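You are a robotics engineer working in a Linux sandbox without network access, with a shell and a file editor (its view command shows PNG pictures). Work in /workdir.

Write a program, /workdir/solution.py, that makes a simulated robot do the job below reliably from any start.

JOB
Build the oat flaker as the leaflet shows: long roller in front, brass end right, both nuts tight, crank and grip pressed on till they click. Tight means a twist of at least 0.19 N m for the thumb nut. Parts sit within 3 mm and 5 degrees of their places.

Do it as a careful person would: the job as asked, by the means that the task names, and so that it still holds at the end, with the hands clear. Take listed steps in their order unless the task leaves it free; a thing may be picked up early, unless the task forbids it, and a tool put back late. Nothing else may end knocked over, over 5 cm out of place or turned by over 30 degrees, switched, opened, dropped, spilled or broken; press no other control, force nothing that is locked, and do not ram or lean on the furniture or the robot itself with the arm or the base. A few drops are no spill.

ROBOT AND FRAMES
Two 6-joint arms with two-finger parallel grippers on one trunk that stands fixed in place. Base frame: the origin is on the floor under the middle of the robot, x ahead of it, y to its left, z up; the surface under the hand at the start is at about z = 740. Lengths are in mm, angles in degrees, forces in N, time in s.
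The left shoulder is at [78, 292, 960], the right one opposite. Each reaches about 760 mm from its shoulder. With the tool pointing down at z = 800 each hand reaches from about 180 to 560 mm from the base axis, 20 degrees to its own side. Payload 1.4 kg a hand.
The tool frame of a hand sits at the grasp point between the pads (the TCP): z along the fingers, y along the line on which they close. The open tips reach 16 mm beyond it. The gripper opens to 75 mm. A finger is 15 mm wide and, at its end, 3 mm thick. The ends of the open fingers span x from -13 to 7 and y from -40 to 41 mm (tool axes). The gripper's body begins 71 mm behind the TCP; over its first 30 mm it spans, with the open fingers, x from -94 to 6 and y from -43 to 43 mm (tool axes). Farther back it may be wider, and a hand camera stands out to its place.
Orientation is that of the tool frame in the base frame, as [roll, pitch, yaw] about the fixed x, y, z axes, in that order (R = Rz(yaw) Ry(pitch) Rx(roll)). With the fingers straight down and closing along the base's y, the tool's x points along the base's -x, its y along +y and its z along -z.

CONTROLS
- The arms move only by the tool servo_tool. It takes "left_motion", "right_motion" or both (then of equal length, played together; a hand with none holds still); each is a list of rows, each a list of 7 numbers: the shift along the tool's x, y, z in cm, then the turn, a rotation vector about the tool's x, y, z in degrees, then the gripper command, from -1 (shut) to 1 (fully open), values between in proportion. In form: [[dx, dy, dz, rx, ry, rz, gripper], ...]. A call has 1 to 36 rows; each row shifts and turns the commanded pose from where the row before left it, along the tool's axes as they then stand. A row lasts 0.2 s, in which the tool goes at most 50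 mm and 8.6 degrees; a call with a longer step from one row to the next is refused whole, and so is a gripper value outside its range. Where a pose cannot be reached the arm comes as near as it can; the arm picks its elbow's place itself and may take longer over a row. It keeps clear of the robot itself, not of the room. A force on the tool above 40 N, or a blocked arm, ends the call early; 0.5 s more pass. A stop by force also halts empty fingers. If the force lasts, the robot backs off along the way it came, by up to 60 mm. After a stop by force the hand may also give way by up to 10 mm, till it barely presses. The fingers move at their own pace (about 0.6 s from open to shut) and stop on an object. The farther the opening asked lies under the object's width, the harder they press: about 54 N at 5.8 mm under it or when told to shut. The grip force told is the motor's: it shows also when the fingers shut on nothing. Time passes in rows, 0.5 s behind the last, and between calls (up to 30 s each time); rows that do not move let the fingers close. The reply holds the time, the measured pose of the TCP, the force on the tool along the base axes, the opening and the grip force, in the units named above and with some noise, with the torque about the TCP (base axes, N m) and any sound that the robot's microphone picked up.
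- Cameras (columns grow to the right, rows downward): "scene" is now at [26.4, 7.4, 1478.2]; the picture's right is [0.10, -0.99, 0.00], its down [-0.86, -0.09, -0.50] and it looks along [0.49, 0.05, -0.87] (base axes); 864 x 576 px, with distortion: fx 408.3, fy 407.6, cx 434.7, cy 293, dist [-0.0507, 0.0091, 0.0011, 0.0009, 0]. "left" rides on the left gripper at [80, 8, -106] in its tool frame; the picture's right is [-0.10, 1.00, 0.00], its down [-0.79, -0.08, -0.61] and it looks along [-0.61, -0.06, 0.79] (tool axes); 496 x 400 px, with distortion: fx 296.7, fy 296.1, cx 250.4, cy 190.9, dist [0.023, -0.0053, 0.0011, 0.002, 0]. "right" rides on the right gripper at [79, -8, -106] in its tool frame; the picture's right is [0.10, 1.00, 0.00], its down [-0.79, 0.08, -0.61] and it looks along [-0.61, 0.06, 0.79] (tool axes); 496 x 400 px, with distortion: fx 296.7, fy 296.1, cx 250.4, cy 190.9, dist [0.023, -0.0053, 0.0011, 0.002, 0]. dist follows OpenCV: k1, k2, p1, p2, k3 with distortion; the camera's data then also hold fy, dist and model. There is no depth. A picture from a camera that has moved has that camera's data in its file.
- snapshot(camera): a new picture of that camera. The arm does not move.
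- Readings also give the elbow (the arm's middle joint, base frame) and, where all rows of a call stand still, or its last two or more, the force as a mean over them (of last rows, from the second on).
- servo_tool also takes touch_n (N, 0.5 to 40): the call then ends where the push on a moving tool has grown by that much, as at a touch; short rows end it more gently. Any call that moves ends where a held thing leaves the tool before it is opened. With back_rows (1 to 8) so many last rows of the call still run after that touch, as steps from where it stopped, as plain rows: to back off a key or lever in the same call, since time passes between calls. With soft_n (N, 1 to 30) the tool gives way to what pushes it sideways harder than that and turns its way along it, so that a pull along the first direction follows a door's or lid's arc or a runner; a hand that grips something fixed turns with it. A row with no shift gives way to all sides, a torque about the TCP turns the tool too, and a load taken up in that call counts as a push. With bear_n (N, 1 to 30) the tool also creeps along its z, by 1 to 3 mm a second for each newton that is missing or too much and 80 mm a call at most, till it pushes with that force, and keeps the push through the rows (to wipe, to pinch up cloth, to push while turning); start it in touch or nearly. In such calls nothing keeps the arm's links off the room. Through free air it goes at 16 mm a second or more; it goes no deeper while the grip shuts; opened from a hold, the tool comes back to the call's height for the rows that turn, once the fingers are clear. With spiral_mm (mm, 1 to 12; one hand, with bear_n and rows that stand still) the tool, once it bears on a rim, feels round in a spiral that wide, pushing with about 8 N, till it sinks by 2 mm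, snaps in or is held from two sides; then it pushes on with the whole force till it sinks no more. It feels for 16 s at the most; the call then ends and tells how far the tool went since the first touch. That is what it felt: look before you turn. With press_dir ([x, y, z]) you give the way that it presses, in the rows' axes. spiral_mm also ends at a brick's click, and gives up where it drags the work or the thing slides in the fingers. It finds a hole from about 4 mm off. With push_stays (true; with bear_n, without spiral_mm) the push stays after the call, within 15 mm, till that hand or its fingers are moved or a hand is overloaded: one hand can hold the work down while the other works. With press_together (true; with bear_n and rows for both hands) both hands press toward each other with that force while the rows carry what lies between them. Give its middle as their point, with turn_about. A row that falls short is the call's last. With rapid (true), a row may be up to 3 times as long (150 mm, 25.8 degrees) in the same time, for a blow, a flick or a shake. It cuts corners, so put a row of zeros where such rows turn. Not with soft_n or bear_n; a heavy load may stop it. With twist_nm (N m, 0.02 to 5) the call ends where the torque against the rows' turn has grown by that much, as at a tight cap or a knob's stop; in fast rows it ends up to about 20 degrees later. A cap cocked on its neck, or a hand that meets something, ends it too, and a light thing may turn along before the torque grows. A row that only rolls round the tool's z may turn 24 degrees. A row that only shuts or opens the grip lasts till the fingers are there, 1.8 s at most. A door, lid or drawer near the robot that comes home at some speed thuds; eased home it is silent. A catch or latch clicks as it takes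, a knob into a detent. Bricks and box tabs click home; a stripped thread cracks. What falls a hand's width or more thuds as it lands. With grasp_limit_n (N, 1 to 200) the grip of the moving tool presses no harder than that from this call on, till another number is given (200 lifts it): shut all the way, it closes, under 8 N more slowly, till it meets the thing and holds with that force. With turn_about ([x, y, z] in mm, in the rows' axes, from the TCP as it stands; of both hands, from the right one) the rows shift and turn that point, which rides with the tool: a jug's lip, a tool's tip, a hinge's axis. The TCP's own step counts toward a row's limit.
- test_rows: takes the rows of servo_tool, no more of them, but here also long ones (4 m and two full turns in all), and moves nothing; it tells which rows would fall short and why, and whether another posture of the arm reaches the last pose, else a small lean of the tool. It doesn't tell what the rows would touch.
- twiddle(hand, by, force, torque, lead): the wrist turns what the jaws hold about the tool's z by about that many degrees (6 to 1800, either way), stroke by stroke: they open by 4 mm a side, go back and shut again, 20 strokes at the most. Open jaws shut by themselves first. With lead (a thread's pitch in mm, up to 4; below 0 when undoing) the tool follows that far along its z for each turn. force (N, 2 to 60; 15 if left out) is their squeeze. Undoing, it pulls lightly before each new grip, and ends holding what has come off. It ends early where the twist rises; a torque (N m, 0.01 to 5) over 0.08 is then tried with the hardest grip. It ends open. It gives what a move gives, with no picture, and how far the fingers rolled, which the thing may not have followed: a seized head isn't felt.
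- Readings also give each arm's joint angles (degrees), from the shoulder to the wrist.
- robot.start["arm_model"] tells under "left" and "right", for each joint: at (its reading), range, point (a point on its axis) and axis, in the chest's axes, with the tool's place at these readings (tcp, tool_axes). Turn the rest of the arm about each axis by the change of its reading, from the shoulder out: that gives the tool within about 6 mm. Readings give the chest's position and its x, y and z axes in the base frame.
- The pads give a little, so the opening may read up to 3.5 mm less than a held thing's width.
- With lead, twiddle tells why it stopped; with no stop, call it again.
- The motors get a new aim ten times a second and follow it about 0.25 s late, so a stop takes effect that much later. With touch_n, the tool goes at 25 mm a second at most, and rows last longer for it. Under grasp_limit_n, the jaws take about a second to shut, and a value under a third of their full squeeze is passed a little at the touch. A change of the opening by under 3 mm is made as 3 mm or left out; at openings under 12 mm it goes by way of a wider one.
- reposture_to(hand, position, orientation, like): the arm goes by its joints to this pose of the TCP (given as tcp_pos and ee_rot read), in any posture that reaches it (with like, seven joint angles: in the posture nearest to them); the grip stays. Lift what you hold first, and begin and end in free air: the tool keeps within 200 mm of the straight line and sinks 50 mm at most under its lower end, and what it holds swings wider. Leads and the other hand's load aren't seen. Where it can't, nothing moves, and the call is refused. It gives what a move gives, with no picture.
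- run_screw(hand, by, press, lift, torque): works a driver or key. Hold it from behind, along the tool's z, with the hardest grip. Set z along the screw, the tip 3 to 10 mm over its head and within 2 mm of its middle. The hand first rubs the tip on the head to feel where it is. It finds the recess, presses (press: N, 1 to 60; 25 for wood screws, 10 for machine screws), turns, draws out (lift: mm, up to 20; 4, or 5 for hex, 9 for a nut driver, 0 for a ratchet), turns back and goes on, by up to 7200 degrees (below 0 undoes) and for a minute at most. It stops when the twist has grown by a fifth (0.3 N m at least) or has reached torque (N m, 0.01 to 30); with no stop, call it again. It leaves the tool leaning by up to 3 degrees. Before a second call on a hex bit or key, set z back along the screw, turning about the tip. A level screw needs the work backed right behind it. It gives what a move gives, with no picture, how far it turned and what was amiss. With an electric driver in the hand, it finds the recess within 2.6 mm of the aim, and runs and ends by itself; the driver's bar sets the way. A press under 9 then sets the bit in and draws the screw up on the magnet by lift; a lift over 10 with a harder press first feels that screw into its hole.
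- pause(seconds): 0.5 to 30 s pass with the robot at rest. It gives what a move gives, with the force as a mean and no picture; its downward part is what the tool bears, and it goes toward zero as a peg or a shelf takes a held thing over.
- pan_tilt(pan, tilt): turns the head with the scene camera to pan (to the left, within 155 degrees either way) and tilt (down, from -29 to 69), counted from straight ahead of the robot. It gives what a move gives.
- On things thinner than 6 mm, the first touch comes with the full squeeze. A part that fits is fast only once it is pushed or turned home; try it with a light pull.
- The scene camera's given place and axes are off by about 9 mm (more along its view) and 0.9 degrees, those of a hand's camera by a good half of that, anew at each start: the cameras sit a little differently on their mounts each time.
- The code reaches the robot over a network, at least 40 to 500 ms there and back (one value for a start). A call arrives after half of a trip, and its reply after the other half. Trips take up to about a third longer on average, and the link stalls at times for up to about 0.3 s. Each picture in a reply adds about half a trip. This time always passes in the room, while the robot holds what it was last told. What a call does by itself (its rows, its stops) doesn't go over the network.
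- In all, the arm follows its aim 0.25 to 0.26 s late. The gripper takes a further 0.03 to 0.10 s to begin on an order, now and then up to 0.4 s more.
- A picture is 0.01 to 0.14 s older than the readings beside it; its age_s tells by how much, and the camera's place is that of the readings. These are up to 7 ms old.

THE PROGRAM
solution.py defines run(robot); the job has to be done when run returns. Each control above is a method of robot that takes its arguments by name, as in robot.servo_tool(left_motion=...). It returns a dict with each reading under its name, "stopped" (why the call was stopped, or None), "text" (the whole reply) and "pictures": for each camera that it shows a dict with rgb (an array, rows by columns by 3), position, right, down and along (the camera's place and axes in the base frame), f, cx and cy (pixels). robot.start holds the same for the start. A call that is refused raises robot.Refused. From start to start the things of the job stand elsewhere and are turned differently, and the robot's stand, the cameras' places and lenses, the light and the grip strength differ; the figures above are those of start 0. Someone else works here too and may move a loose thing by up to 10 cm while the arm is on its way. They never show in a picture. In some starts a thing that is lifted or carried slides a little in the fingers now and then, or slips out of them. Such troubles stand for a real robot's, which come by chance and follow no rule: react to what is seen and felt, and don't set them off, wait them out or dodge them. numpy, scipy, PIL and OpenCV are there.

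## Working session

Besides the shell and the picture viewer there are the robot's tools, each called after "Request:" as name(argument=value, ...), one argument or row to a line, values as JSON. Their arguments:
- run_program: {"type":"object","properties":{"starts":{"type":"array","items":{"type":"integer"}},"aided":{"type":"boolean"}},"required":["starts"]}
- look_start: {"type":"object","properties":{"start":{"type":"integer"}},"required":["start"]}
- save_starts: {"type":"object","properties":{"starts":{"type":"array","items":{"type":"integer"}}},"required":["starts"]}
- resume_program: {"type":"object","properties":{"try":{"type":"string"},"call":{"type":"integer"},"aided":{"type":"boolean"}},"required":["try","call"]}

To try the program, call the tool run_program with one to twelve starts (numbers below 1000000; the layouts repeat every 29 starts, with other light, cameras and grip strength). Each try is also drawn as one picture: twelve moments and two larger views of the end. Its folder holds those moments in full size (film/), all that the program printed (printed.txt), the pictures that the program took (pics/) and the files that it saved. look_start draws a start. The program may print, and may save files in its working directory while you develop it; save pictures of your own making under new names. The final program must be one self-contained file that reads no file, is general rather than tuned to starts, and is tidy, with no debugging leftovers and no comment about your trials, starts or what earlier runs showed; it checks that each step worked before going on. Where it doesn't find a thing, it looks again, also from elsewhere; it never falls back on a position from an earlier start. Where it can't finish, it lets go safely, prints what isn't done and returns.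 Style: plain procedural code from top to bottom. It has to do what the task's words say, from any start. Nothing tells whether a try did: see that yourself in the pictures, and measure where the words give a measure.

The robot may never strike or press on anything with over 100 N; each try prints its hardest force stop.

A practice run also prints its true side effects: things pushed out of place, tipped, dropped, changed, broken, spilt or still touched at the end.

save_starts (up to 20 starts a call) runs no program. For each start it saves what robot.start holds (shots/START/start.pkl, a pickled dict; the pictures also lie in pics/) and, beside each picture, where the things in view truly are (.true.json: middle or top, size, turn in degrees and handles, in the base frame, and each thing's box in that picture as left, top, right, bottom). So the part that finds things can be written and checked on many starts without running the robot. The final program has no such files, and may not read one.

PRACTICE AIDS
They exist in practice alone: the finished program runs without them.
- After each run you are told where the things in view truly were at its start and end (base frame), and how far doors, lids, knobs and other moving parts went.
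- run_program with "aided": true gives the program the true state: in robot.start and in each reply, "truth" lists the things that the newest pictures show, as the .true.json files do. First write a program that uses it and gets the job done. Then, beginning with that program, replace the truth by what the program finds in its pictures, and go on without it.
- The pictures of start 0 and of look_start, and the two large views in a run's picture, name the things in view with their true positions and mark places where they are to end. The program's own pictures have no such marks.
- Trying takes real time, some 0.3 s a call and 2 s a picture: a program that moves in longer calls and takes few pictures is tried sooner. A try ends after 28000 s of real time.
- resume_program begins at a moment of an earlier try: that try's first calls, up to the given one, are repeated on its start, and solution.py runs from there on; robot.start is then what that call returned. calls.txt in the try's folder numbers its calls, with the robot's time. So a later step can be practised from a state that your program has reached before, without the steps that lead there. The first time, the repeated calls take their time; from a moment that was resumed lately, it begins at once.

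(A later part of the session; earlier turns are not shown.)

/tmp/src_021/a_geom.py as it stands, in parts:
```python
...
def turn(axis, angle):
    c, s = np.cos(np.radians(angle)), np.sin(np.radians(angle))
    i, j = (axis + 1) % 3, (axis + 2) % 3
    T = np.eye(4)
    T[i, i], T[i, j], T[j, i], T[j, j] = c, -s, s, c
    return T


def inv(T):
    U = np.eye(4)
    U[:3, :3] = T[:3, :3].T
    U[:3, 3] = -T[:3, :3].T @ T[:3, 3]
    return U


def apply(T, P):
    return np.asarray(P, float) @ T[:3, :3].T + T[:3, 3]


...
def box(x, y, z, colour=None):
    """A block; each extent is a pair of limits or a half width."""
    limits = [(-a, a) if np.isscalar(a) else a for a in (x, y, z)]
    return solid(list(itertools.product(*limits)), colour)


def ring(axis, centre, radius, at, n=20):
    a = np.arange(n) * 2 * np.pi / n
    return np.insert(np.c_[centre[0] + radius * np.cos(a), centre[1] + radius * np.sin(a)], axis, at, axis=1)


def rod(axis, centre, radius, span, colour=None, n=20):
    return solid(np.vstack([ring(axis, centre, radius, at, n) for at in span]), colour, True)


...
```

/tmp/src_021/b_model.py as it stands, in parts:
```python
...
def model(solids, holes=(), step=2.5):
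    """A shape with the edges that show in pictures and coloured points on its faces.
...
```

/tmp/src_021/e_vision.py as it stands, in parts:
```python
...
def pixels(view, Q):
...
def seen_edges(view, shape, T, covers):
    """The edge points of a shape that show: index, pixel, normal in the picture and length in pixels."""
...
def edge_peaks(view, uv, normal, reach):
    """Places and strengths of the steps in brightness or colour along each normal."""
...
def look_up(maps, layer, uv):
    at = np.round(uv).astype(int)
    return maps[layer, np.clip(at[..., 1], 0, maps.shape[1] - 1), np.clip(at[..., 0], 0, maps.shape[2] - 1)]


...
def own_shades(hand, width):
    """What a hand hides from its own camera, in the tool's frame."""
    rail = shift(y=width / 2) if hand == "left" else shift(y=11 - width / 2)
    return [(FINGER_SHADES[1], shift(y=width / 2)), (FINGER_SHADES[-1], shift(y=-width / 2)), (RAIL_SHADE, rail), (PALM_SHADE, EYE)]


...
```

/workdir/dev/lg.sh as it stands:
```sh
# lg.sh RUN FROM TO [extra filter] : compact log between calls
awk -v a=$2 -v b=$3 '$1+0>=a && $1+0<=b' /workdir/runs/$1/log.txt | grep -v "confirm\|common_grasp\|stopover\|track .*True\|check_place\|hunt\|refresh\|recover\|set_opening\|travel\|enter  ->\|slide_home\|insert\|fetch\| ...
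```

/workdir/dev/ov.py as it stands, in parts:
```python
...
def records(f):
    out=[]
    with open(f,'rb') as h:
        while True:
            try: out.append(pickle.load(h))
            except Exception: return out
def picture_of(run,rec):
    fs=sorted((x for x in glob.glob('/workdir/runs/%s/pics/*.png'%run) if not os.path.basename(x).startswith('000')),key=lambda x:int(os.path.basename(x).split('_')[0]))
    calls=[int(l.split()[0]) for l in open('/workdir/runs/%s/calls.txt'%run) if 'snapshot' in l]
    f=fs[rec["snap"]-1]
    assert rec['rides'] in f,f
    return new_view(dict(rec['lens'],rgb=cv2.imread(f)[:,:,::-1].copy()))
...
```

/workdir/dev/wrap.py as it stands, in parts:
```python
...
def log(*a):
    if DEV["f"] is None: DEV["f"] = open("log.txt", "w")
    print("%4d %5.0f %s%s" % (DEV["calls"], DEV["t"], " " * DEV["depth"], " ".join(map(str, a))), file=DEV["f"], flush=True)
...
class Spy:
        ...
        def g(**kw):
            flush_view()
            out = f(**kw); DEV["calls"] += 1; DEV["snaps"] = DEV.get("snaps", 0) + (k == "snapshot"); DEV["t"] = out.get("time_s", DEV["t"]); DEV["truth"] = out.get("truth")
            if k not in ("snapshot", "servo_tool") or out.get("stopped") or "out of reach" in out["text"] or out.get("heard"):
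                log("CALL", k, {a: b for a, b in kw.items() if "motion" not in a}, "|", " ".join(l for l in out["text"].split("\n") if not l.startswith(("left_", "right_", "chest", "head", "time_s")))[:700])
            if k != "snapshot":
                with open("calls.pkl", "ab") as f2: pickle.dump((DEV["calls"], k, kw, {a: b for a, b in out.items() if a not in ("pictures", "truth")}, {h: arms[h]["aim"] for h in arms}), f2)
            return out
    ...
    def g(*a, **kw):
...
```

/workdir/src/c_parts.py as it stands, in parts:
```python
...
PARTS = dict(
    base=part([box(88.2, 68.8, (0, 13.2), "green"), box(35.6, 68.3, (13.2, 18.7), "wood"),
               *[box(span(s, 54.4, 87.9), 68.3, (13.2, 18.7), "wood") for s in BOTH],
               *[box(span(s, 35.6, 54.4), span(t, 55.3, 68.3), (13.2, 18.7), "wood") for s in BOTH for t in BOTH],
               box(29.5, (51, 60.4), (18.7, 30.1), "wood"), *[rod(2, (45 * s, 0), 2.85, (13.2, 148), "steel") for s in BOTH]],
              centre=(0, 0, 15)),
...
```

View /tmp/m.png

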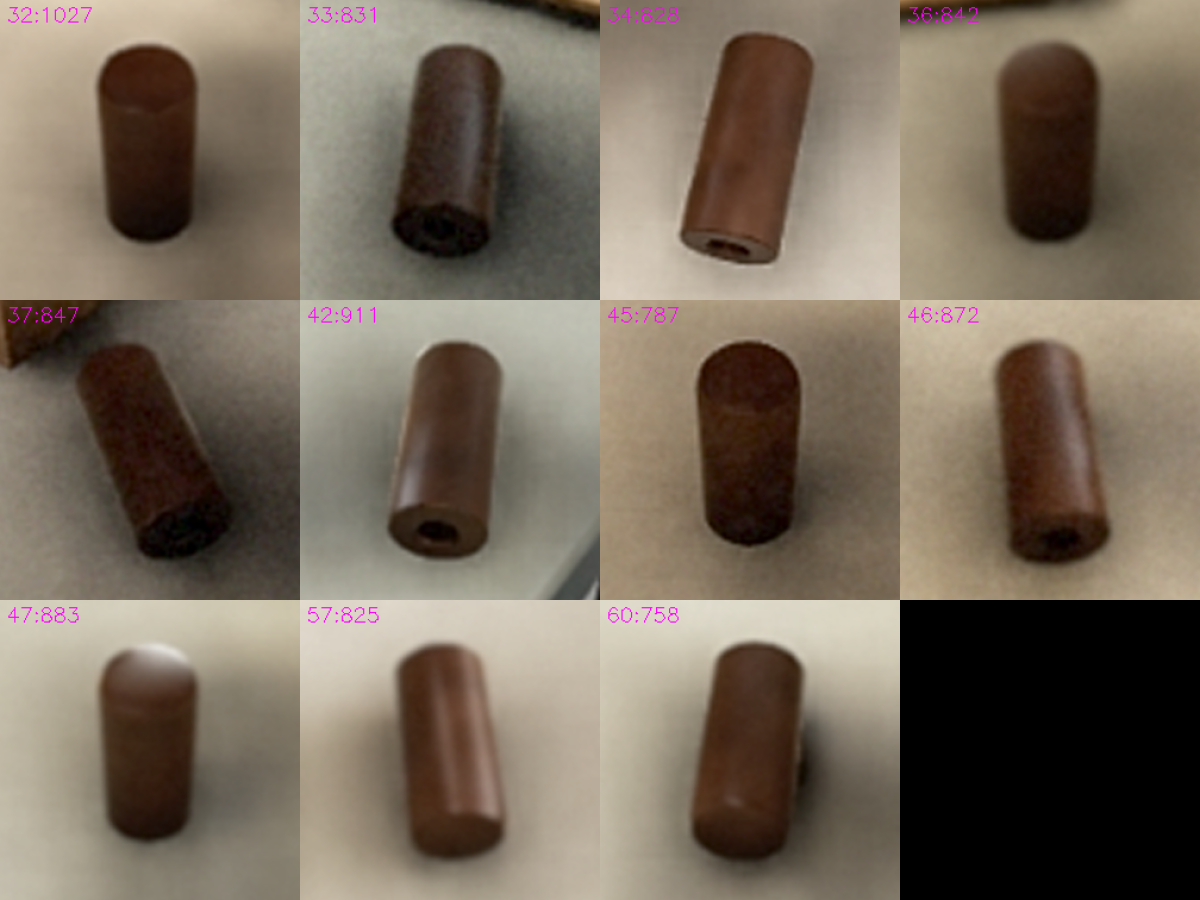

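```bash
cd /workdir && export OMP_NUM_THREADS=1; grep -n "def new_view" -A12 src/e_vision.py; grep -c BORE runs/021_*/log.txt | tr '\n' ' '; cat > /tmp/b.py <<'E'
__name__='x'; exec(open('/workdir/dev/ov.py').read())
import subprocess,re
for l in subprocess.getoutput('grep "BORE\\|find_bore" runs/02[12]_*/log.txt').split('\n'):
    run=l.split('/')[1]; c=int(l.split(':')[1].split()[0])
    if 'BORE' not in l: continue
    R={r['call']:r for r in records('/workdir/runs/%s/looks.pkl'%run)}; r=R[min(R,key=lambda k:abs(k-c))]; v=picture_of(run,r)
    for name in r['things']:
      if name=='grip' and r['things'][name][1][2,3]<330:
        T=r['things'][name][1]; end=47*(inv(T)[0,3]>23.5); g=v['rgb'].astype(np.float32).mean(2); g=cv2.GaussianBlur(g,(0,0),.5)
        def m(rads,dy=0,dz=0): return np.mean([look_up(g[None],0,pixels(v,apply(T,ring(0,(dy,dz),rad,end)))).mean() for rad in rads])
        print(run,c,end,'prof',np.round([m([x]) for x in (.5,1.5,2.5,3.5,4.5,5.5,6.5,7.5,8.5)]),'ratio %.2f'%(m((.7,1.5,2.3))/m((6,7,8))),'best %.2f'%min(m((.7,1.5,2.3),a,b)/m((6,7,8),a,b) for a in(-1.5,0,1.5) for b in (-1.5,0,1.5)), l.split('contrast')[-1][:6])
E
python3 /tmp/b.py
```

```text
219:def new_view(picture):
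220-    return dict(picture, tone=cv2.GaussianBlur(np.log(picture["rgb"].astype(np.float32) + 30), (0, 0), 0.6))
runs/021_start14/log.txt:1 runs/021_start15/log.txt:1 runs/021_start16/log.txt:0 runs/021_start17/log.txt:0 runs/021_start18/log.txt:2 runs/021_start19/log.txt:1 runs/021_start21/log.txt:0 runs/021_start24/log.txt:1 runs/021_start25/log.txt:1 runs/021_start26/log.txt:1 runs/021_start27/log.txt:1 runs/021_start28/log.txt:1 021_start14 1161 47 prof [26. 27. 27. 26. 26. 27. 28. 29. 30.] ratio 0.94 best 0.83  -0.08
021_start15 1576 47 prof [29. 29. 29. 28. 28. 28. 29. 29. 32.] ratio 0.99 best 0.76  -0.04
021_start18 2172 47 prof [33. 34. 34. 34. 34. 35. 36. 36. 38.] ratio 0.92 best 0.82  -0.04
021_start18 2202 47 prof [13. 13. 13. 12. 12. 11. 11. 11. 11.] ratio 1.14 best 0.82  -0.06
021_start19 1908 47 prof [18. 17. 17. 17. 18. 18. 18. 18. 20.] ratio 0.94 best 0.69  0.009
021_start24 1767 47 prof [23. 23. 23. 23. 23. 24. 24. 25. 25.] ratio 0.94 best 0.84  -0.00
021_start25 1542 47 prof [34. 34. 34. 34. 35. 35. 35. 36. 36.] ratio 0.96 best 0.83  -0.05
021_start26 1438 47 prof [21. 21. 21. 20. 19. 19. 20. 19. 20.] ratio 1.06 best 0.78  -0.06
021_start27 1338 47 prof [15. 16. 15. 16. 16. 16. 17. 17. 17.] ratio 0.91 best 0.68  0.049
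021_start28 1517 47 prof [3. 5. 5. 5. 5. 5. 5. 5. 7.] ratio 0.97 best 0.57  -0.03
022_start32 1027 47 prof [21. 22. 22. 21. 20. 20. 21. 21. 22.] ratio 1.06 best 0.79  -0.02
022_start33 831 47 prof [2. 2. 2. 5. 5. 5. 4. 4. 5.] ratio 0.44 best 0.22  0.106
022_start34 828 0 prof [16. 17. 14. 15. 21. 35. 43. 45. 47.] ratio 0.36 best 0.29  0.441
022_start36 842 47 prof [29. 28. 28. 29. 29. 29. 29. 30. 32.] ratio 0.95 best 0.84  0.004
022_start37 847 47 prof [2. 2. 2. 2. 2. 2. 3. 3. 4.] ratio 0.60 best 0.22  0.100
022_start42 911 0 prof [ 1.  2.  4.  8. 11. 17. 19. 18. 19.] ratio 0.13 best 0.09  0.543
022_start45 787 47 prof [15. 15. 14. 15. 15. 15. 15. 15. 15.] ratio 0.98 best 0.86  -0.00
022_start46 872 0 prof [ 2.  2.  3.  5.  9. 13. 14. 14. 15.] ratio 0.16 best 0.15  0.432
022_start47 883 47 prof [58. 59. 59. 60. 63. 63. 65. 68. 72.] ratio 0.89 best 0.82  -0.09
022_start57 825 47 prof [20. 21. 21. 20. 20. 20. 21. 22. 29.] ratio 0.94 best 0.71  -0.01
022_start60 758 47 prof [16. 16. 16. 15. 15. 15. 15. 15. 16.] ratio 1.07 best 0.80  -0.08
```

```bash
cd /workdir && export OMP_NUM_THREADS=1; s=32; a=$(grep "==== STEP 14" runs/022_start$s/log.txt | head -1 | awk '{print $1}'); W=170 bash dev/lg.sh 022_start$s $a $((a+110)) "line_up\|slide_on $\|is_in_place\|look_at\|reach_for" | head -70
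```

```text
 781 1901 ==== STEP 14 crank
 781 1901 clear {..} [411. 40. 741.] crank
 781 1901 move_aside (box)
 781 1901 take box [right g1675 open20 cost0.3 way[-12. 1. 43.]] [0. 0. 25.]
 790 1919 set_down box [right g1675 open20 cost0.6 way[-6. -10. 43.]]
 798 1936 move_aside True (3s)
 798 1936 clear 1 (3s)
 798 1936 slip_on crank long [86. 0. 0.] 12
 798 1936 take crank [right g267 open26 cost0.3 way[3. -9. 44.]] [0. 0. 25.]
 809 1959 track long False m0.14/q0.32/L273/s7 m0.15/q0.41/L251/s5 moved [-0. 0. 0. -0. -0. 0.]
 809 1959 inspect True off [37.7 1.2 5.6] rot [0.2 -0. -0.2] F [2. 1. -0.] 
 810 1963 slide_in 
 812 1966 track long False m0.15/q0.42/L258/s8 m0.17/q0.47/L257/s4 moved [-0. 0. 0. 0. 0. -0.]
 812 1966 inspect True off [14.3 -1.1 -1.9] rot [-0.1 -0.1 0.2] F [-2. -0. -1.] 
 814 1969 track long False m0.16/q0.49/L261/s6 m0.18/q0.50/L264/s2 moved [-0. 0. 0. -0. -0. 0.]
 814 1969 inspect True off [14.7 -0.3 -1.3] rot [-0.2 -0.2 0.2] F [1. 1. -1.] 
 816 1973 track long False m0.15/q0.43/L282/s6 m0.18/q0.45/L259/s2 moved [0. 0. 0. 0. -0. 0.]
 816 1973 inspect True off [16.5 0.4 -0. ] rot [0. -0.1 0. ] F [-1. 0. -1.] 
 816 1973 slide_on 
 817 1977 lead 15..7 off [6. 0.8 2.1] rot [0.3 0.2 -0.1] F [0. 1. 0.] 
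 818 1979 lead 5..-2 off [-2.7 1. 1.7] rot [0.2 0.3 0. ] F [-0. -1. -3.] 
 819 1980 slide_on True off [-2.7 0.9 2.7] rot [0.1 0.2 0.1] F [-5. -4. -2.] 
 819 1980 slide_in off [-2.7 0.9 2.7] rot [0.1 0.2 0.1] F [-5. -4. -2.] 
 821 1984 find_swing 
 823 1988 find_among crank long ([83. 0. 0.],[83. 0. 0.],[83. 0. 0.],[83. 0. 0.]) 2..0 False 
 825 1991 find_among crank long ([83. 0. 0.],[83. 0. 0.],[83. 0. 0.],[83. 0. 0.]) 2..0 False 
 827 1995 find_among crank long ([83. 0. 0.],[83. 0. 0.],[83. 0. 0.],[83. 0. 0.]) 2..0 False 
 827 1995 MISHAP the crank is not to be seen on its shaft
 829 2001 search crank [394. -58. 810.] 135 q0.74 c0.89 m0.74 
 829 2001 ==== STEP 14 crank
 829 2001 clear {..} [411. 39. 741.] crank
 829 2001 clear 0 
 829 2001 slip_on crank long [86. 0. 0.] 12
 829 2001 examine crank
 831 2006 search crank [431. -99. 754.] 35 q0.80 c0.81 m0.80 
 831 2006 take crank [right g857 open38 cost1.7 way[-32. -3. 32.]] [0. 0. 25.]
 843 2030 track long False m0.13/q0.31/L222/s1 m0.12/q0.39/L193/s7 moved [-0. 0. 0. -0. -0. 0.]
 843 2030 inspect True off [32. 2.6 3.1] rot [0.2 -0.6 -0.7] F [-1. -0. 2.] 
 844 2034 slide_in 
 846 2037 track long False m0.10/q0.33/L214/s2 m0.11/q0.33/L212/s1 moved [0. -0. 0. 0. -0. 0.]
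 846 2037 inspect True off [16.4 -0.8 -0.7] rot [-0.6 -0.3 0. ] F [-0. 1. -2.] 
 848 2041 track long False m0.10/q0.33/L218/s1 m0.07/q0.36/L183/s11 moved [0. 0. 0. -0. 0. 0.]
 848 2041 inspect True off [16.4 0.7 -0.2] rot [0. -0.1 -0.2] F [-0. -0. -0.] 
 848 2041 slide_on 
 849 2045 lead 15..7 off [6.6 0.8 1.4] rot [0.3 -0.1 -0.2] F [0. -1. -0.] 
 850 2048 lead 6..-2 off [-2.6 0.2 0. ] rot [0.3 -0.2 0.1] F [1. 0. -0.] 
 851 2049 slide_on True off [-2.8 -0. -0.2] rot [0.2 -0.1 0.1] F [0. -0. -1.] 
 851 2049 slide_in off [-2.8 -0. -0.2] rot [0.2 -0.1 0.1] F [0. -0. -1.] 
 853 2052 find_swing 
 855 2059 find_among crank long ([83. 0. 0.],[83. 0. 0.],[83. 0. 0.],[83. 0. 0.]) 2..0 False 
 857 2062 find_among crank long ([83. 0. 0.],[83. 0. 0.],[83. 0. 0.],[83. 0. 0.]) 2..0 False 
 859 2066 find_among crank long ([83. 0. 0.],[83. 0. 0.],[83. 0. 0.],[83. 0. 0.]) 2..0 False 
 859 2066 MISHAP the crank is not to be seen on its shaft
 861 2071 search crank [394. -57. 810.] 135 q0.84 c0.88 m0.84 
 861 2071 ==== STEP 14 crank
 861 2071 clear {..} [411. 39. 741.] crank
 861 2071 clear 0 
 861 2071 slip_on crank long [86. 0. 0.] 12
 861 2071 examine crank
 863 2076 search crank [418. -125. 754.] 35 q0.73 c0.84 m0.73 
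 863 2076 take crank [right g862 open38 cost0.4 way[-14. -17. 39.]] [0. 0. 25.]
 873 2096 track long False m0.16/q0.38/L186/s2 m0.17/q0.40/L186/s1 moved [-0. -0. 0. 0. 0. 0.]
 873 2096 inspect True off [34.1 2.2 5.3] rot [0.3 0.4 -0.3] F [0. -0. 2.] 
 874 2100 slide_in 
 876 2103 track long False m0.11/q0.38/L189/s1 m0.11/q0.38/L188/s0 moved [0. 0. 0. -0. 0. 0.]
 876 2103 inspect True off [17.1 2.5 1. ] rot [-0. 0. -0.2] F [1. -1. 3.] 
 878 2107 track long False m0.12/q0.37/L182/s2 m0.12/q0.42/L175/s5 moved [-0. 0. 0. -0. -0. -0.]
 878 2107 inspect True off [17.4 -1.5 -0.8] rot [-0.2 -0.2 -0.2] F [0. 0. -0.] 
 880 2111 track long False m0.13/q0.44/L181/s2 m0.14/q0.47/L175/s4 moved [0. 0. -0. 0. -0. -0.]
 880 2111 inspect True off [17.2 -1.4 -1.1] rot [-0.1 -0. 0.2] F [-1. -0. -0.] 
```

```bash
cd /workdir && cat src/e_vision.py | sed -n 1,175p; cat dev/base.py
```

```text
# ------------------------------------------------------------------ matching shapes to pictures

def camera_place(picture):
    u, _, v = np.linalg.svd(np.array([picture["right"], picture["down"], picture["along"]]).T)
    T = shift(*picture["position"])
    T[:3, :3] = u @ v
    return T


def pixels(view, Q):
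    z = np.maximum(Q[..., 2], 1.0)
    x, y = Q[..., 0] / z, Q[..., 1] / z
    k1, k2, p1, p2 = view["dist"][:4]
    r = np.minimum(x * x + y * y, 2.5)
    gain = 1 + k1 * r + k2 * r * r
    return np.stack([view["f"] * (x * gain + 2 * p1 * x * y + p2 * (r + 2 * x * x)) + view["cx"],
                     view["fy"] * (y * gain + p1 * (r + 2 * y * y) + 2 * p2 * x * y) + view["cy"]], -1)


def hidden(shape, T, Q):
    """Which points Q, in the camera's frame, lie behind the shape at pose T."""
    out = np.zeros(len(Q), bool)
    middle = apply(T, shape["mid"])
    share = np.clip(Q @ middle / (Q * Q).sum(1), 0, 1)
    near = np.linalg.norm(Q * share[:, None] - middle, axis=1) < shape["radius"]
    if near.any():
        planes = shape["planes"]
        ahead = planes[:, :, :3] @ (T[:3, :3].T @ T[:3, 3]) - planes[:, :, 3] - 0.2
        pace = planes[:, :, :3] @ (Q[near] @ T[:3, :3]).T
        share = ahead[:, :, None] / np.where(np.abs(pace) < 1e-9, 1e-9, pace)
        enters = np.where(pace <= -1e-9, share, 0).max(1)
        leaves = np.where(pace > -1e-9, share, 1).min(1)
        out[near] = (np.maximum(enters, 0) < np.minimum(leaves, 1)).any(0)
    return out


def in_sight(view, Q, chosen, covers):
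    """Of the chosen points, those that are in the picture and not covered."""
    uv = pixels(view, Q)
    height, width = view["rgb"].shape[:2]
    chosen = np.flatnonzero(chosen & (Q[:, 2] > 20) & (uv > 2).all(1) & (uv < (width - 3, height - 3)).all(1))
    for shape, T in covers:
        if len(chosen):
            chosen = chosen[~hidden(shape, T, Q[chosen])]
    return chosen, uv[chosen]


def seen_edges(view, shape, T, covers):
    """The edge points of a shape that show: index, pixel, normal in the picture and length in pixels."""
    edge, R = shape["edge"], T[:3, :3]
    Q = apply(T, edge[:, :3])
    outline = (edge[:, 6:9] @ R.T * Q).sum(1) * (edge[:, 9:12] @ R.T * Q).sum(1) < 0
    index, uv = in_sight(view, Q, outline | (edge[:, 12] == 0), [(shape, T), *covers])
    along = (pixels(view, Q[index] + 0.1 * edge[index, 3:6] @ R.T) - uv) * 10
    scale = np.linalg.norm(along, axis=1) + 1e-9
    return index, uv, along[:, ::-1] * (-1, 1) / scale[:, None], scale * edge[index, 13]


def seen_skin(view, shape, T, covers):
    """The face points of a shape that show: index, pixel and area in pixels."""
    Q = apply(T, shape["skin"])
    facing = -(shape["normals"] @ T[:3, :3].T * Q).sum(1)
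    index, uv = in_sight(view, Q, facing > 0, [(shape, T), *covers])
    return index, uv, shape["patch"] * view["f"] ** 2 * facing[index] / Q[index, 2] ** 3


def edge_slope(view, T, P, normal):
    """How far edge points move along their normals in the picture when the shape is twisted."""
    Q = apply(T, P)
    pull = normal * (view["f"], view["fy"]) / Q[:, 2:]
    pull = np.c_[pull, -(pull * Q[:, :2]).sum(1) / Q[:, 2]] @ T[:3, :3]
    return np.c_[pull, np.cross(P, pull)]


def edge_peaks(view, uv, normal, reach):
    """Places and strengths of the steps in brightness or colour along each normal."""
    s = np.arange(-reach - 1, reach + 1.01, 0.5)
    line = 0
    for aside in (-1.2, 0, 1.2):
        at = (uv[:, None] + s[:, None] * normal[:, None] + aside * (normal[:, ::-1] * (1, -1))[:, None]).astype(np.float32)
        line = line + cv2.remap(view["tone"], at[..., 0], at[..., 1], cv2.INTER_LINEAR, borderMode=cv2.BORDER_REPLICATE) / 3
    line = np.exp(line)
    step = np.linalg.norm(line[:, 2:] - line[:, :-2], axis=2)
    before, here, after = step[:, :-2], step[:, 1:-1], step[:, 2:]
    peak = (here > before) & (here >= after)
    contrast = (here / line[:, 2:-2].mean(2)) ** 2
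    return (s[2:-2] + 0.25 * peak * (before - after) / np.minimum(before - 2 * here + after, -1e-6),
            peak * contrast / (contrast + 0.06 ** 2))


def fit_edges(view, shape, T, expected, doubt, covers, widths=(3, 2, 1)):
    """Draws a shape onto the edges of the picture, held near its expected pose by the covariance `doubt`."""
    hold = np.linalg.inv(doubt + np.diag(spread(0.1, 0.05) ** 2))
    for width in widths:
        index, uv, normal, length = seen_edges(view, shape, T, covers)
        if length.sum() < 25:
            return dict(pose=T, quality=0.0, length=0.0)
        place, strength = edge_peaks(view, uv, normal, int(2.5 * width + 1))
        P, share, rows = shape["edge"][index, :3], np.minimum(length / 6, 1), np.arange(len(index))
        for narrow in (width, 0.8 * width, 0.65 * width):
            miss = place - ((pixels(view, apply(T, P)) - uv) * normal).sum(1)[:, None]
            match = strength * np.exp(-0.5 * (miss / narrow) ** 2)
            miss, match = miss[rows, match.argmax(1)], match.max(1)
            slope = edge_slope(view, T, P, normal)
            weight = match * share / max(narrow, 0.7) ** 2
            info, pull = slope.T @ (slope * weight[:, None]), slope.T @ (weight * miss)
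            step = np.linalg.solve(info + hold, pull - hold @ untwist(inv(expected) @ T))
            T = T @ twist(step)
    off = untwist(inv(expected) @ T)
    return dict(pose=T, quality=match @ share / share.sum(), length=length.sum(), info=info,
                pull=pull - info @ step + info @ off, strain=off @ hold @ off)


def edge_map(view, blur):
    """Edge strength for each of 12 directions of the normal, flattened."""
    if ("edges", blur) not in view:
        gx, gy = (cv2.Sobel(view["tone"], cv2.CV_32F, k, 1 - k, scale=1 / 8) for k in (1, 0))
        xx, yy, xy = (gx * gx).sum(2), (gy * gy).sum(2), (gx * gy).sum(2)
        layers = []
        for a in np.arange(12) * np.pi / 12:
            power = np.maximum(np.cos(a) ** 2 * xx + np.sin(a) ** 2 * yy + np.sin(2 * a) * xy, 0)
            layer = np.sqrt(power) / (np.sqrt(power) + 0.08) * (power / (xx + yy + 1e-9)) ** 4
            layer = cv2.dilate(layer.astype(np.float32), np.ones((2 * int(blur) - 1,) * 2, np.uint8))
            layers.append(cv2.GaussianBlur(layer, (0, 0), 0.8 * blur))
        view["edges", blur] = np.array(layers)
    return view["edges", blur]


def thinned(weights, most):
    return np.searchsorted(np.cumsum(weights), (np.arange(most) + 0.5) / most * weights.sum())


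def direction(normal):
    return np.round(np.arctan2(normal[:, 1], normal[:, 0]) * 12 / np.pi).astype(int) % 12


def look_up(maps, layer, uv):
    at = np.round(uv).astype(int)
    return maps[layer, np.clip(at[..., 1], 0, maps.shape[1] - 1), np.clip(at[..., 0], 0, maps.shape[2] - 1)]


def guesses(view, shape, T, doubt, covers, count=4):
    """The poses within the doubt about T whose edges match the picture best."""
    index, uv, normal, length = seen_edges(view, shape, T, covers)
    if length.sum() < 25:
        return []
    few = thinned(length, 120)
    P, normal = shape["edge"][index[few], :3], normal[few]
    root = np.linalg.cholesky(doubt + np.diag(spread(0.01, 0.01) ** 2))
    _, sizes, ways = np.linalg.svd(edge_slope(view, T, P, normal) @ root / np.sqrt(len(P)), full_matrices=False)
    if sizes[0] < 0.8:
        return [T]
    pitch = 1.5
    while np.prod(2 * np.floor(3.2 * sizes / pitch) + 1) > 30000:
        pitch *= 1.15
    grid = np.array(list(itertools.product(*[np.arange(-int(3.2 * s / pitch), int(3.2 * s / pitch) + 1) * pitch / s for s in sizes])))
    grid = grid[(grid ** 2).sum(1) < 14]
    steps = grid @ ways @ root.T
    turned = np.cross(steps[:, None, 3:], P)
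    Q = apply(T, P + steps[:, None, :3] + turned + np.cross(steps[:, None, 3:], turned) / 2)
    score = look_up(edge_map(view, 1 if pitch < 2.5 else 2 if pitch < 5 else 3), direction(normal), pixels(view, Q)).mean(1)
    score -= 0.002 * (grid ** 2).sum(1)
    found = []
    while len(found) < count and score.max() > 0:
        best = score.argmax()
        found.append(T @ twist(steps[best]))
        score[np.linalg.norm((grid - grid[best]) * sizes, axis=1) < 2 * pitch] = 0
    return found


def match_shape(view, shape, T, doubt, covers):
    fits = [fit_edges(view, shape, start, T, doubt, covers) for start in guesses(view, shape, T, doubt, covers)]
    return max(fits, key=lambda fit: fit["quality"] - 0.003 * fit.get("strain", 0), default=dict(quality=0.0, length=0.0))
import pickle,sys,time,glob,json,os
for f in sorted(glob.glob('/workdir/src/[a-y]_*.py')): exec(compile(open(f).read(),f,'exec'))
from scipy.spatial.transform import Rotation
np.set_printoptions(precision=2,suppress=True,linewidth=200)
def pose(r,h):
    T=shift(*r[h+'_tcp_pos']); T[:3,:3]=Rotation.from_euler('xyz',r[h+'_ee_rot'],degrees=True).as_matrix(); return T
src=open('/workdir/dev/off.py').read(); exec(src[src.index('def draw'):src.index('def setup')])
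def load(run,tag='end'):
    s=pickle.load(open('/workdir/runs/%s/state_%s.pkl'%(run,tag),'rb')); arms.clear(); things.clear(); arms.update(s['arms']); things.update(s['things']); belief.update(s['belief'])
def tw(T):
    d=untwist(T); return np.r_[d[:3],np.degrees(d[3:])]
```

```bash
cd /workdir && export OMP_NUM_THREADS=1; cat > /tmp/b.py <<'E'
__name__='x'; exec(open('/workdir/dev/ov.py').read())
MARK=dict(base=model([box(29.5, (51, 60.4), (18.7, 30.1), "wood")]),long=model([rod(0, (0, 0), 3.9, (72, 98), "brass")]))
def ev(v,name,T,covers):
    index,uv,normal,length=seen_edges(v,MARK[name],T,covers+[(PARTS[name],T)])
    if not len(index): return 0,0
    place,strength=edge_peaks(v,uv,normal,3)
    m=(strength*np.exp(-.5*(place/1.2)**2)).max(1)
    return length.sum(),m@length/length.sum()
for run in sorted(os.listdir('/workdir/runs')):
    if not run.startswith(tuple(sys.argv[2:])): continue
    name=sys.argv[1]; out=[]
    for r in records('/workdir/runs/%s/looks.pkl'%run):
        if name not in r['things'] or r['things'][name][2] is not None: continue
        T=r['things'][name][1]; h=r['rides']
        if name=='long' and (h=='scene' and out or h!='scene' and T[2,3]>420): continue
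        if name=='base' and len(out)>=5: break
        v=picture_of(run,r)
        cov=[(s,inv(r['mount'])@U) for s,U in own_shades(h,r['width'][h])] if h!='scene' else []
        cov+=[(PARTS[k],U) for n,(k,U,p) in r['things'].items() if n!=name]
        a,b=ev(v,name,T,cov),ev(v,name,T@turn(2,180),cov)
        if a[0]+b[0]>10: out.append('%s%d:%.2f/%d %.2f/%d'%(h[0],r['call'],a[1],a[0],b[1],b[0]))
    print(run[4:],' | '.join(out if name=='base' else out[:1]+out[-4:]),flush=True)
E
python3 /tmp/b.py base 022 021 & python3 /tmp/b.py long 022 021 > /tmp/l.txt; wait; cat /tmp/l.txt
```

```text
start14 s5:0.69/116 0.30/123 | l7:0.46/148 0.10/189 | l9:0.81/186 0.05/221 | l11:0.80/149 0.05/156 | r14:0.80/151 0.07/209
start15 s4:0.81/93 0.08/99 | l6:0.81/142 0.10/197 | l8:0.82/169 0.09/223 | r11:0.78/132 0.06/169 | r13:0.79/174 0.10/229
start16 s5:0.85/113 0.06/120 | l7:0.77/144 0.09/201 | l9:0.84/170 0.11/227 | r12:0.81/141 0.06/184 | r14:0.89/174 0.11/228
start17 s5:0.75/84 0.13/82 | l7:0.77/166 0.13/135 | l9:0.71/150 0.15/147 | r12:0.84/128 0.14/156 | r14:0.71/115 0.20/116
start18 s4:0.81/90 0.07/95 | l6:0.83/142 0.07/193 | l8:0.80/173 0.03/209 | r11:0.79/145 0.05/184 | r13:0.78/142 0.08/223
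start19 s5:0.86/108 0.06/114 | l7:0.86/136 0.09/195 | l9:0.82/177 0.06/215 | r12:0.77/145 0.12/178 | r14:0.76/180 0.15/236
start21 s5:0.88/76 0.13/93 | l7:0.87/172 0.08/203 | l9:0.81/182 0.09/220 | r12:0.80/133 0.07/138 | r14:0.78/141 0.11/215
start24 s5:0.82/106 0.05/112 | l7:0.84/151 0.08/201 | l9:0.81/181 0.02/219 | r12:0.79/139 0.09/173 | r14:0.78/173 0.10/224
start25 s5:0.78/107 0.06/114 | l7:0.72/105 0.05/178 | l9:0.71/174 0.07/229 | r12:0.70/130 0.08/192 | r14:0.72/171 0.08/230
start26 s5:0.76/95 0.04/101 | l7:0.81/127 0.09/162 | l9:0.81/184 0.09/247 | r12:0.76/148 0.06/202 | r14:0.78/174 0.11/233
start27 s5:0.86/92 0.10/105 | l7:0.81/182 0.09/214 | l9:0.82/186 0.04/224 | r12:0.82/133 0.12/145 | r14:0.80/154 0.09/211
start28 s5:0.86/89 0.07/94 | l7:0.79/177 0.08/206 | l9:0.79/184 0.07/224 | r12:0.78/130 0.05/84 | r14:0.77/174 0.13/226
start32 s5:0.80/86 0.11/87 | l7:0.70/171 0.11/138 | l9:0.71/154 0.12/152 | r12:0.82/137 0.10/166 | r14:0.73/148 0.04/148
start33 s5:0.86/108 0.06/114 | l7:0.85/147 0.06/194 | l9:0.90/179 0.09/237 | r12:0.89/144 0.07/188 | r14:0.88/177 0.13/233
start34 s5:0.79/130 0.15/123 | l7:0.85/182 0.19/144 | l9:0.78/223 0.07/185 | r12:0.78/192 0.16/146 | r14:0.69/239 0.15/180
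start36 s5:0.27/95 0.82/116 | l7:0.09/126 0.74/148 | l9:0.18/147 0.63/214 | r12:0.12/171 0.63/218 | r14:0.10/179 0.65/234
start37 s5:0.87/103 0.21/97 | l7:0.86/190 0.23/144 | l9:0.83/208 0.11/174 | r12:0.82/194 0.27/147 | r14:0.78/240 0.26/179
start42 s5:0.80/96 0.04/102 | l7:0.71/140 0.04/157 | l9:0.74/180 0.09/238 | r12:0.75/133 0.08/203 | r14:0.78/168 0.06/223
start45 s5:0.83/102 0.05/108 | l7:0.78/141 0.09/209 | l9:0.86/168 0.13/225 | r12:0.87/147 0.09/192 | r14:0.89/181 0.16/241
start46 s5:0.85/84 0.13/82 | l7:0.71/164 0.11/135 | l9:0.68/156 0.11/153 | r12:0.83/136 0.14/158 | r14:0.63/113 0.22/115
start47 s5:0.81/114 0.06/119 | l7:0.80/142 0.09/195 | l9:0.81/175 0.03/212 | r12:0.76/139 0.05/181 | r14:0.75/140 0.07/218
start56 s5:0.86/108 0.08/127 | l7:0.82/169 0.07/198 | l9:0.83/184 0.05/223 | r12:0.82/136 0.15/164 | r14:0.82/156 0.10/214
start57 s5:0.81/98 0.06/109 | l7:0.75/142 0.04/194 | l9:0.75/183 0.02/218 | r12:0.71/133 0.09/169 | r14:0.66/171 0.10/220
start60 s5:0.79/95 0.06/101 | l7:0.83/131 0.14/213 | l9:0.80/181 0.09/242 | r12:0.79/143 0.08/180 | r14:0.81/176 0.11/230
start14 s5:0.58/45 0.24/42 | l488:0.00/0 0.30/71 | l496:0.00/0 0.20/66 | l514:0.86/72 0.16/90 | l516:0.86/80 0.24/88
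start15 s4:0.84/36 0.16/33 | l684:0.62/32 0.00/0 | l689:0.00/0 0.30/67 | l712:0.90/73 0.20/85 | l714:0.90/79 0.19/94
start16 s5:0.69/44 0.22/40 | l706:0.00/0 0.09/107 | l714:0.63/33 0.00/0 | l716:0.00/0 0.13/93 | l718:0.00/0 0.02/33
start17 s5:0.71/36 0.15/32 | l33:0.80/81 0.15/14 | r79:0.78/50 0.00/0 | l99:0.79/187 0.00/0 | l104:0.77/158 0.00/0
start18 s4:0.77/34 0.25/30 | l625:0.62/52 0.00/0 | l631:0.00/0 0.25/73 | l660:0.90/72 0.12/101 | l663:0.88/78 0.11/112
start19 s5:0.76/41 0.20/37 | l624:0.79/47 0.00/0 | l782:0.00/0 0.35/46 | l809:0.90/75 0.26/50 | l811:0.85/78 0.30/59
start21 s5:0.75/36 0.17/33 | l46:0.87/45 0.00/0 | l556:0.84/81 0.05/110 | l558:0.93/46 0.04/121 | l563:0.75/94 0.07/120
start24 s5:0.68/42 0.25/38 | l369:0.86/156 0.00/0 | l404:0.00/0 0.37/49 | l429:0.87/76 0.24/64 | l431:0.91/83 0.27/71
start25 s5:0.74/43 0.23/38 | l560:0.57/50 0.00/0 | l566:0.00/0 0.20/72 | l625:0.76/73 0.14/92 | l628:0.81/77 0.16/106
start26 s5:0.75/37 0.18/35 | l541:0.00/0 0.62/31 | l549:0.00/0 0.37/57 | l575:0.84/68 0.00/0 | l577:0.92/72 0.00/0
start27 s5:0.79/40 0.22/36 | l502:0.75/70 0.00/0 | l507:0.00/0 0.24/72 | l528:0.83/73 0.19/90 | l530:0.79/80 0.16/103
start28 s5:0.71/34 0.26/30 | l326:0.55/29 0.00/0 | l331:0.00/0 0.15/56 | l355:0.84/75 0.18/81 | l358:0.85/80 0.13/103
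start32 s5:0.13/33 0.76/37 | l345:0.42/40 0.00/0 | l354:0.24/76 0.00/0 | l374:0.24/78 0.42/32 | l377:0.28/81 0.63/83
start33 s5:0.60/41 0.19/38 | l310:0.00/0 0.29/54 | l313:0.00/0 0.37/57 | l337:0.90/75 0.20/81 | l339:0.93/82 0.26/75
start34 s5:0.79/48 0.17/44 | l331:0.83/56 0.37/136 | l359:0.00/0 0.28/64 | l381:0.90/76 0.34/44 | l383:0.90/82 0.30/60
start36 s5:0.86/45 0.20/42 | l324:0.31/32 0.00/0 | l329:0.00/0 0.26/73 | l355:0.71/72 0.14/83 | l357:0.69/78 0.13/105
start37 s5:0.86/38 0.18/35 | l325:0.00/0 0.21/146 | l330:0.86/30 0.37/65 | l359:0.92/71 0.18/112 | l361:0.90/76 0.20/117
start42 s5:0.70/37 0.22/34 | l384:0.71/125 0.00/0 | l416:0.51/42 0.00/0 | l439:0.86/75 0.21/56 | l441:0.91/83 0.13/85
start45 s5:0.74/39 0.18/36 | l284:0.67/52 0.00/0 | l289:0.00/0 0.21/73 | l310:0.86/64 0.34/57 | l313:0.90/68 0.43/61
start46 s5:0.80/37 0.25/34 | l363:0.00/0 0.46/36 | l371:0.00/0 0.25/77 | l388:0.79/76 0.18/73 | l390:0.82/82 0.22/78
start47 s5:0.85/43 0.31/38 | l321:0.57/70 0.00/0 | l327:0.00/0 0.23/73 | l346:0.87/72 0.09/130 | l348:0.86/79 0.09/124
start56 s5:0.67/49 0.25/45 | s5:0.67/49 0.25/45 | l9:0.89/115 0.00/0 | r12:0.83/54 0.34/23 | r14:0.91/46 0.00/0
start57 s5:0.62/40 0.25/35 | l275:0.00/0 0.08/72 | l298:0.31/36 0.00/0 | l302:0.80/74 0.13/68 | l305:0.79/78 0.13/108
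start60 s5:0.75/38 0.14/34 | l280:0.00/0 0.29/62 | l288:0.00/0 0.31/76 | l305:0.95/74 0.21/83 | l308:0.92/80 0.23/83
```

```bash
cd /workdir; wc -l src/*.py; ls runs | tail -30
```

```text
   164 src/a_geom.py
    49 src/b_model.py
    75 src/c_arm.py
   113 src/c_parts.py
   158 src/d_belief.py
   220 src/e_vision.py
   269 src/f_find.py
   250 src/g_move.py
   240 src/h_plan.py
   143 src/i_look.py
   437 src/j_handle.py
   142 src/k_base.py
   291 src/l_job.py
  2551 total
020_start12
020_start20
020_start22
020_start23
020_start6
020_start9
021_start14
021_start15
021_start16
021_start17
021_start18
021_start19
021_start21
021_start24
021_start25
021_start26
021_start27
021_start28
022_start32
022_start33
022_start34
022_start36
022_start37
022_start42
022_start45
022_start46
022_start47
022_start56
022_start57
022_start60
```

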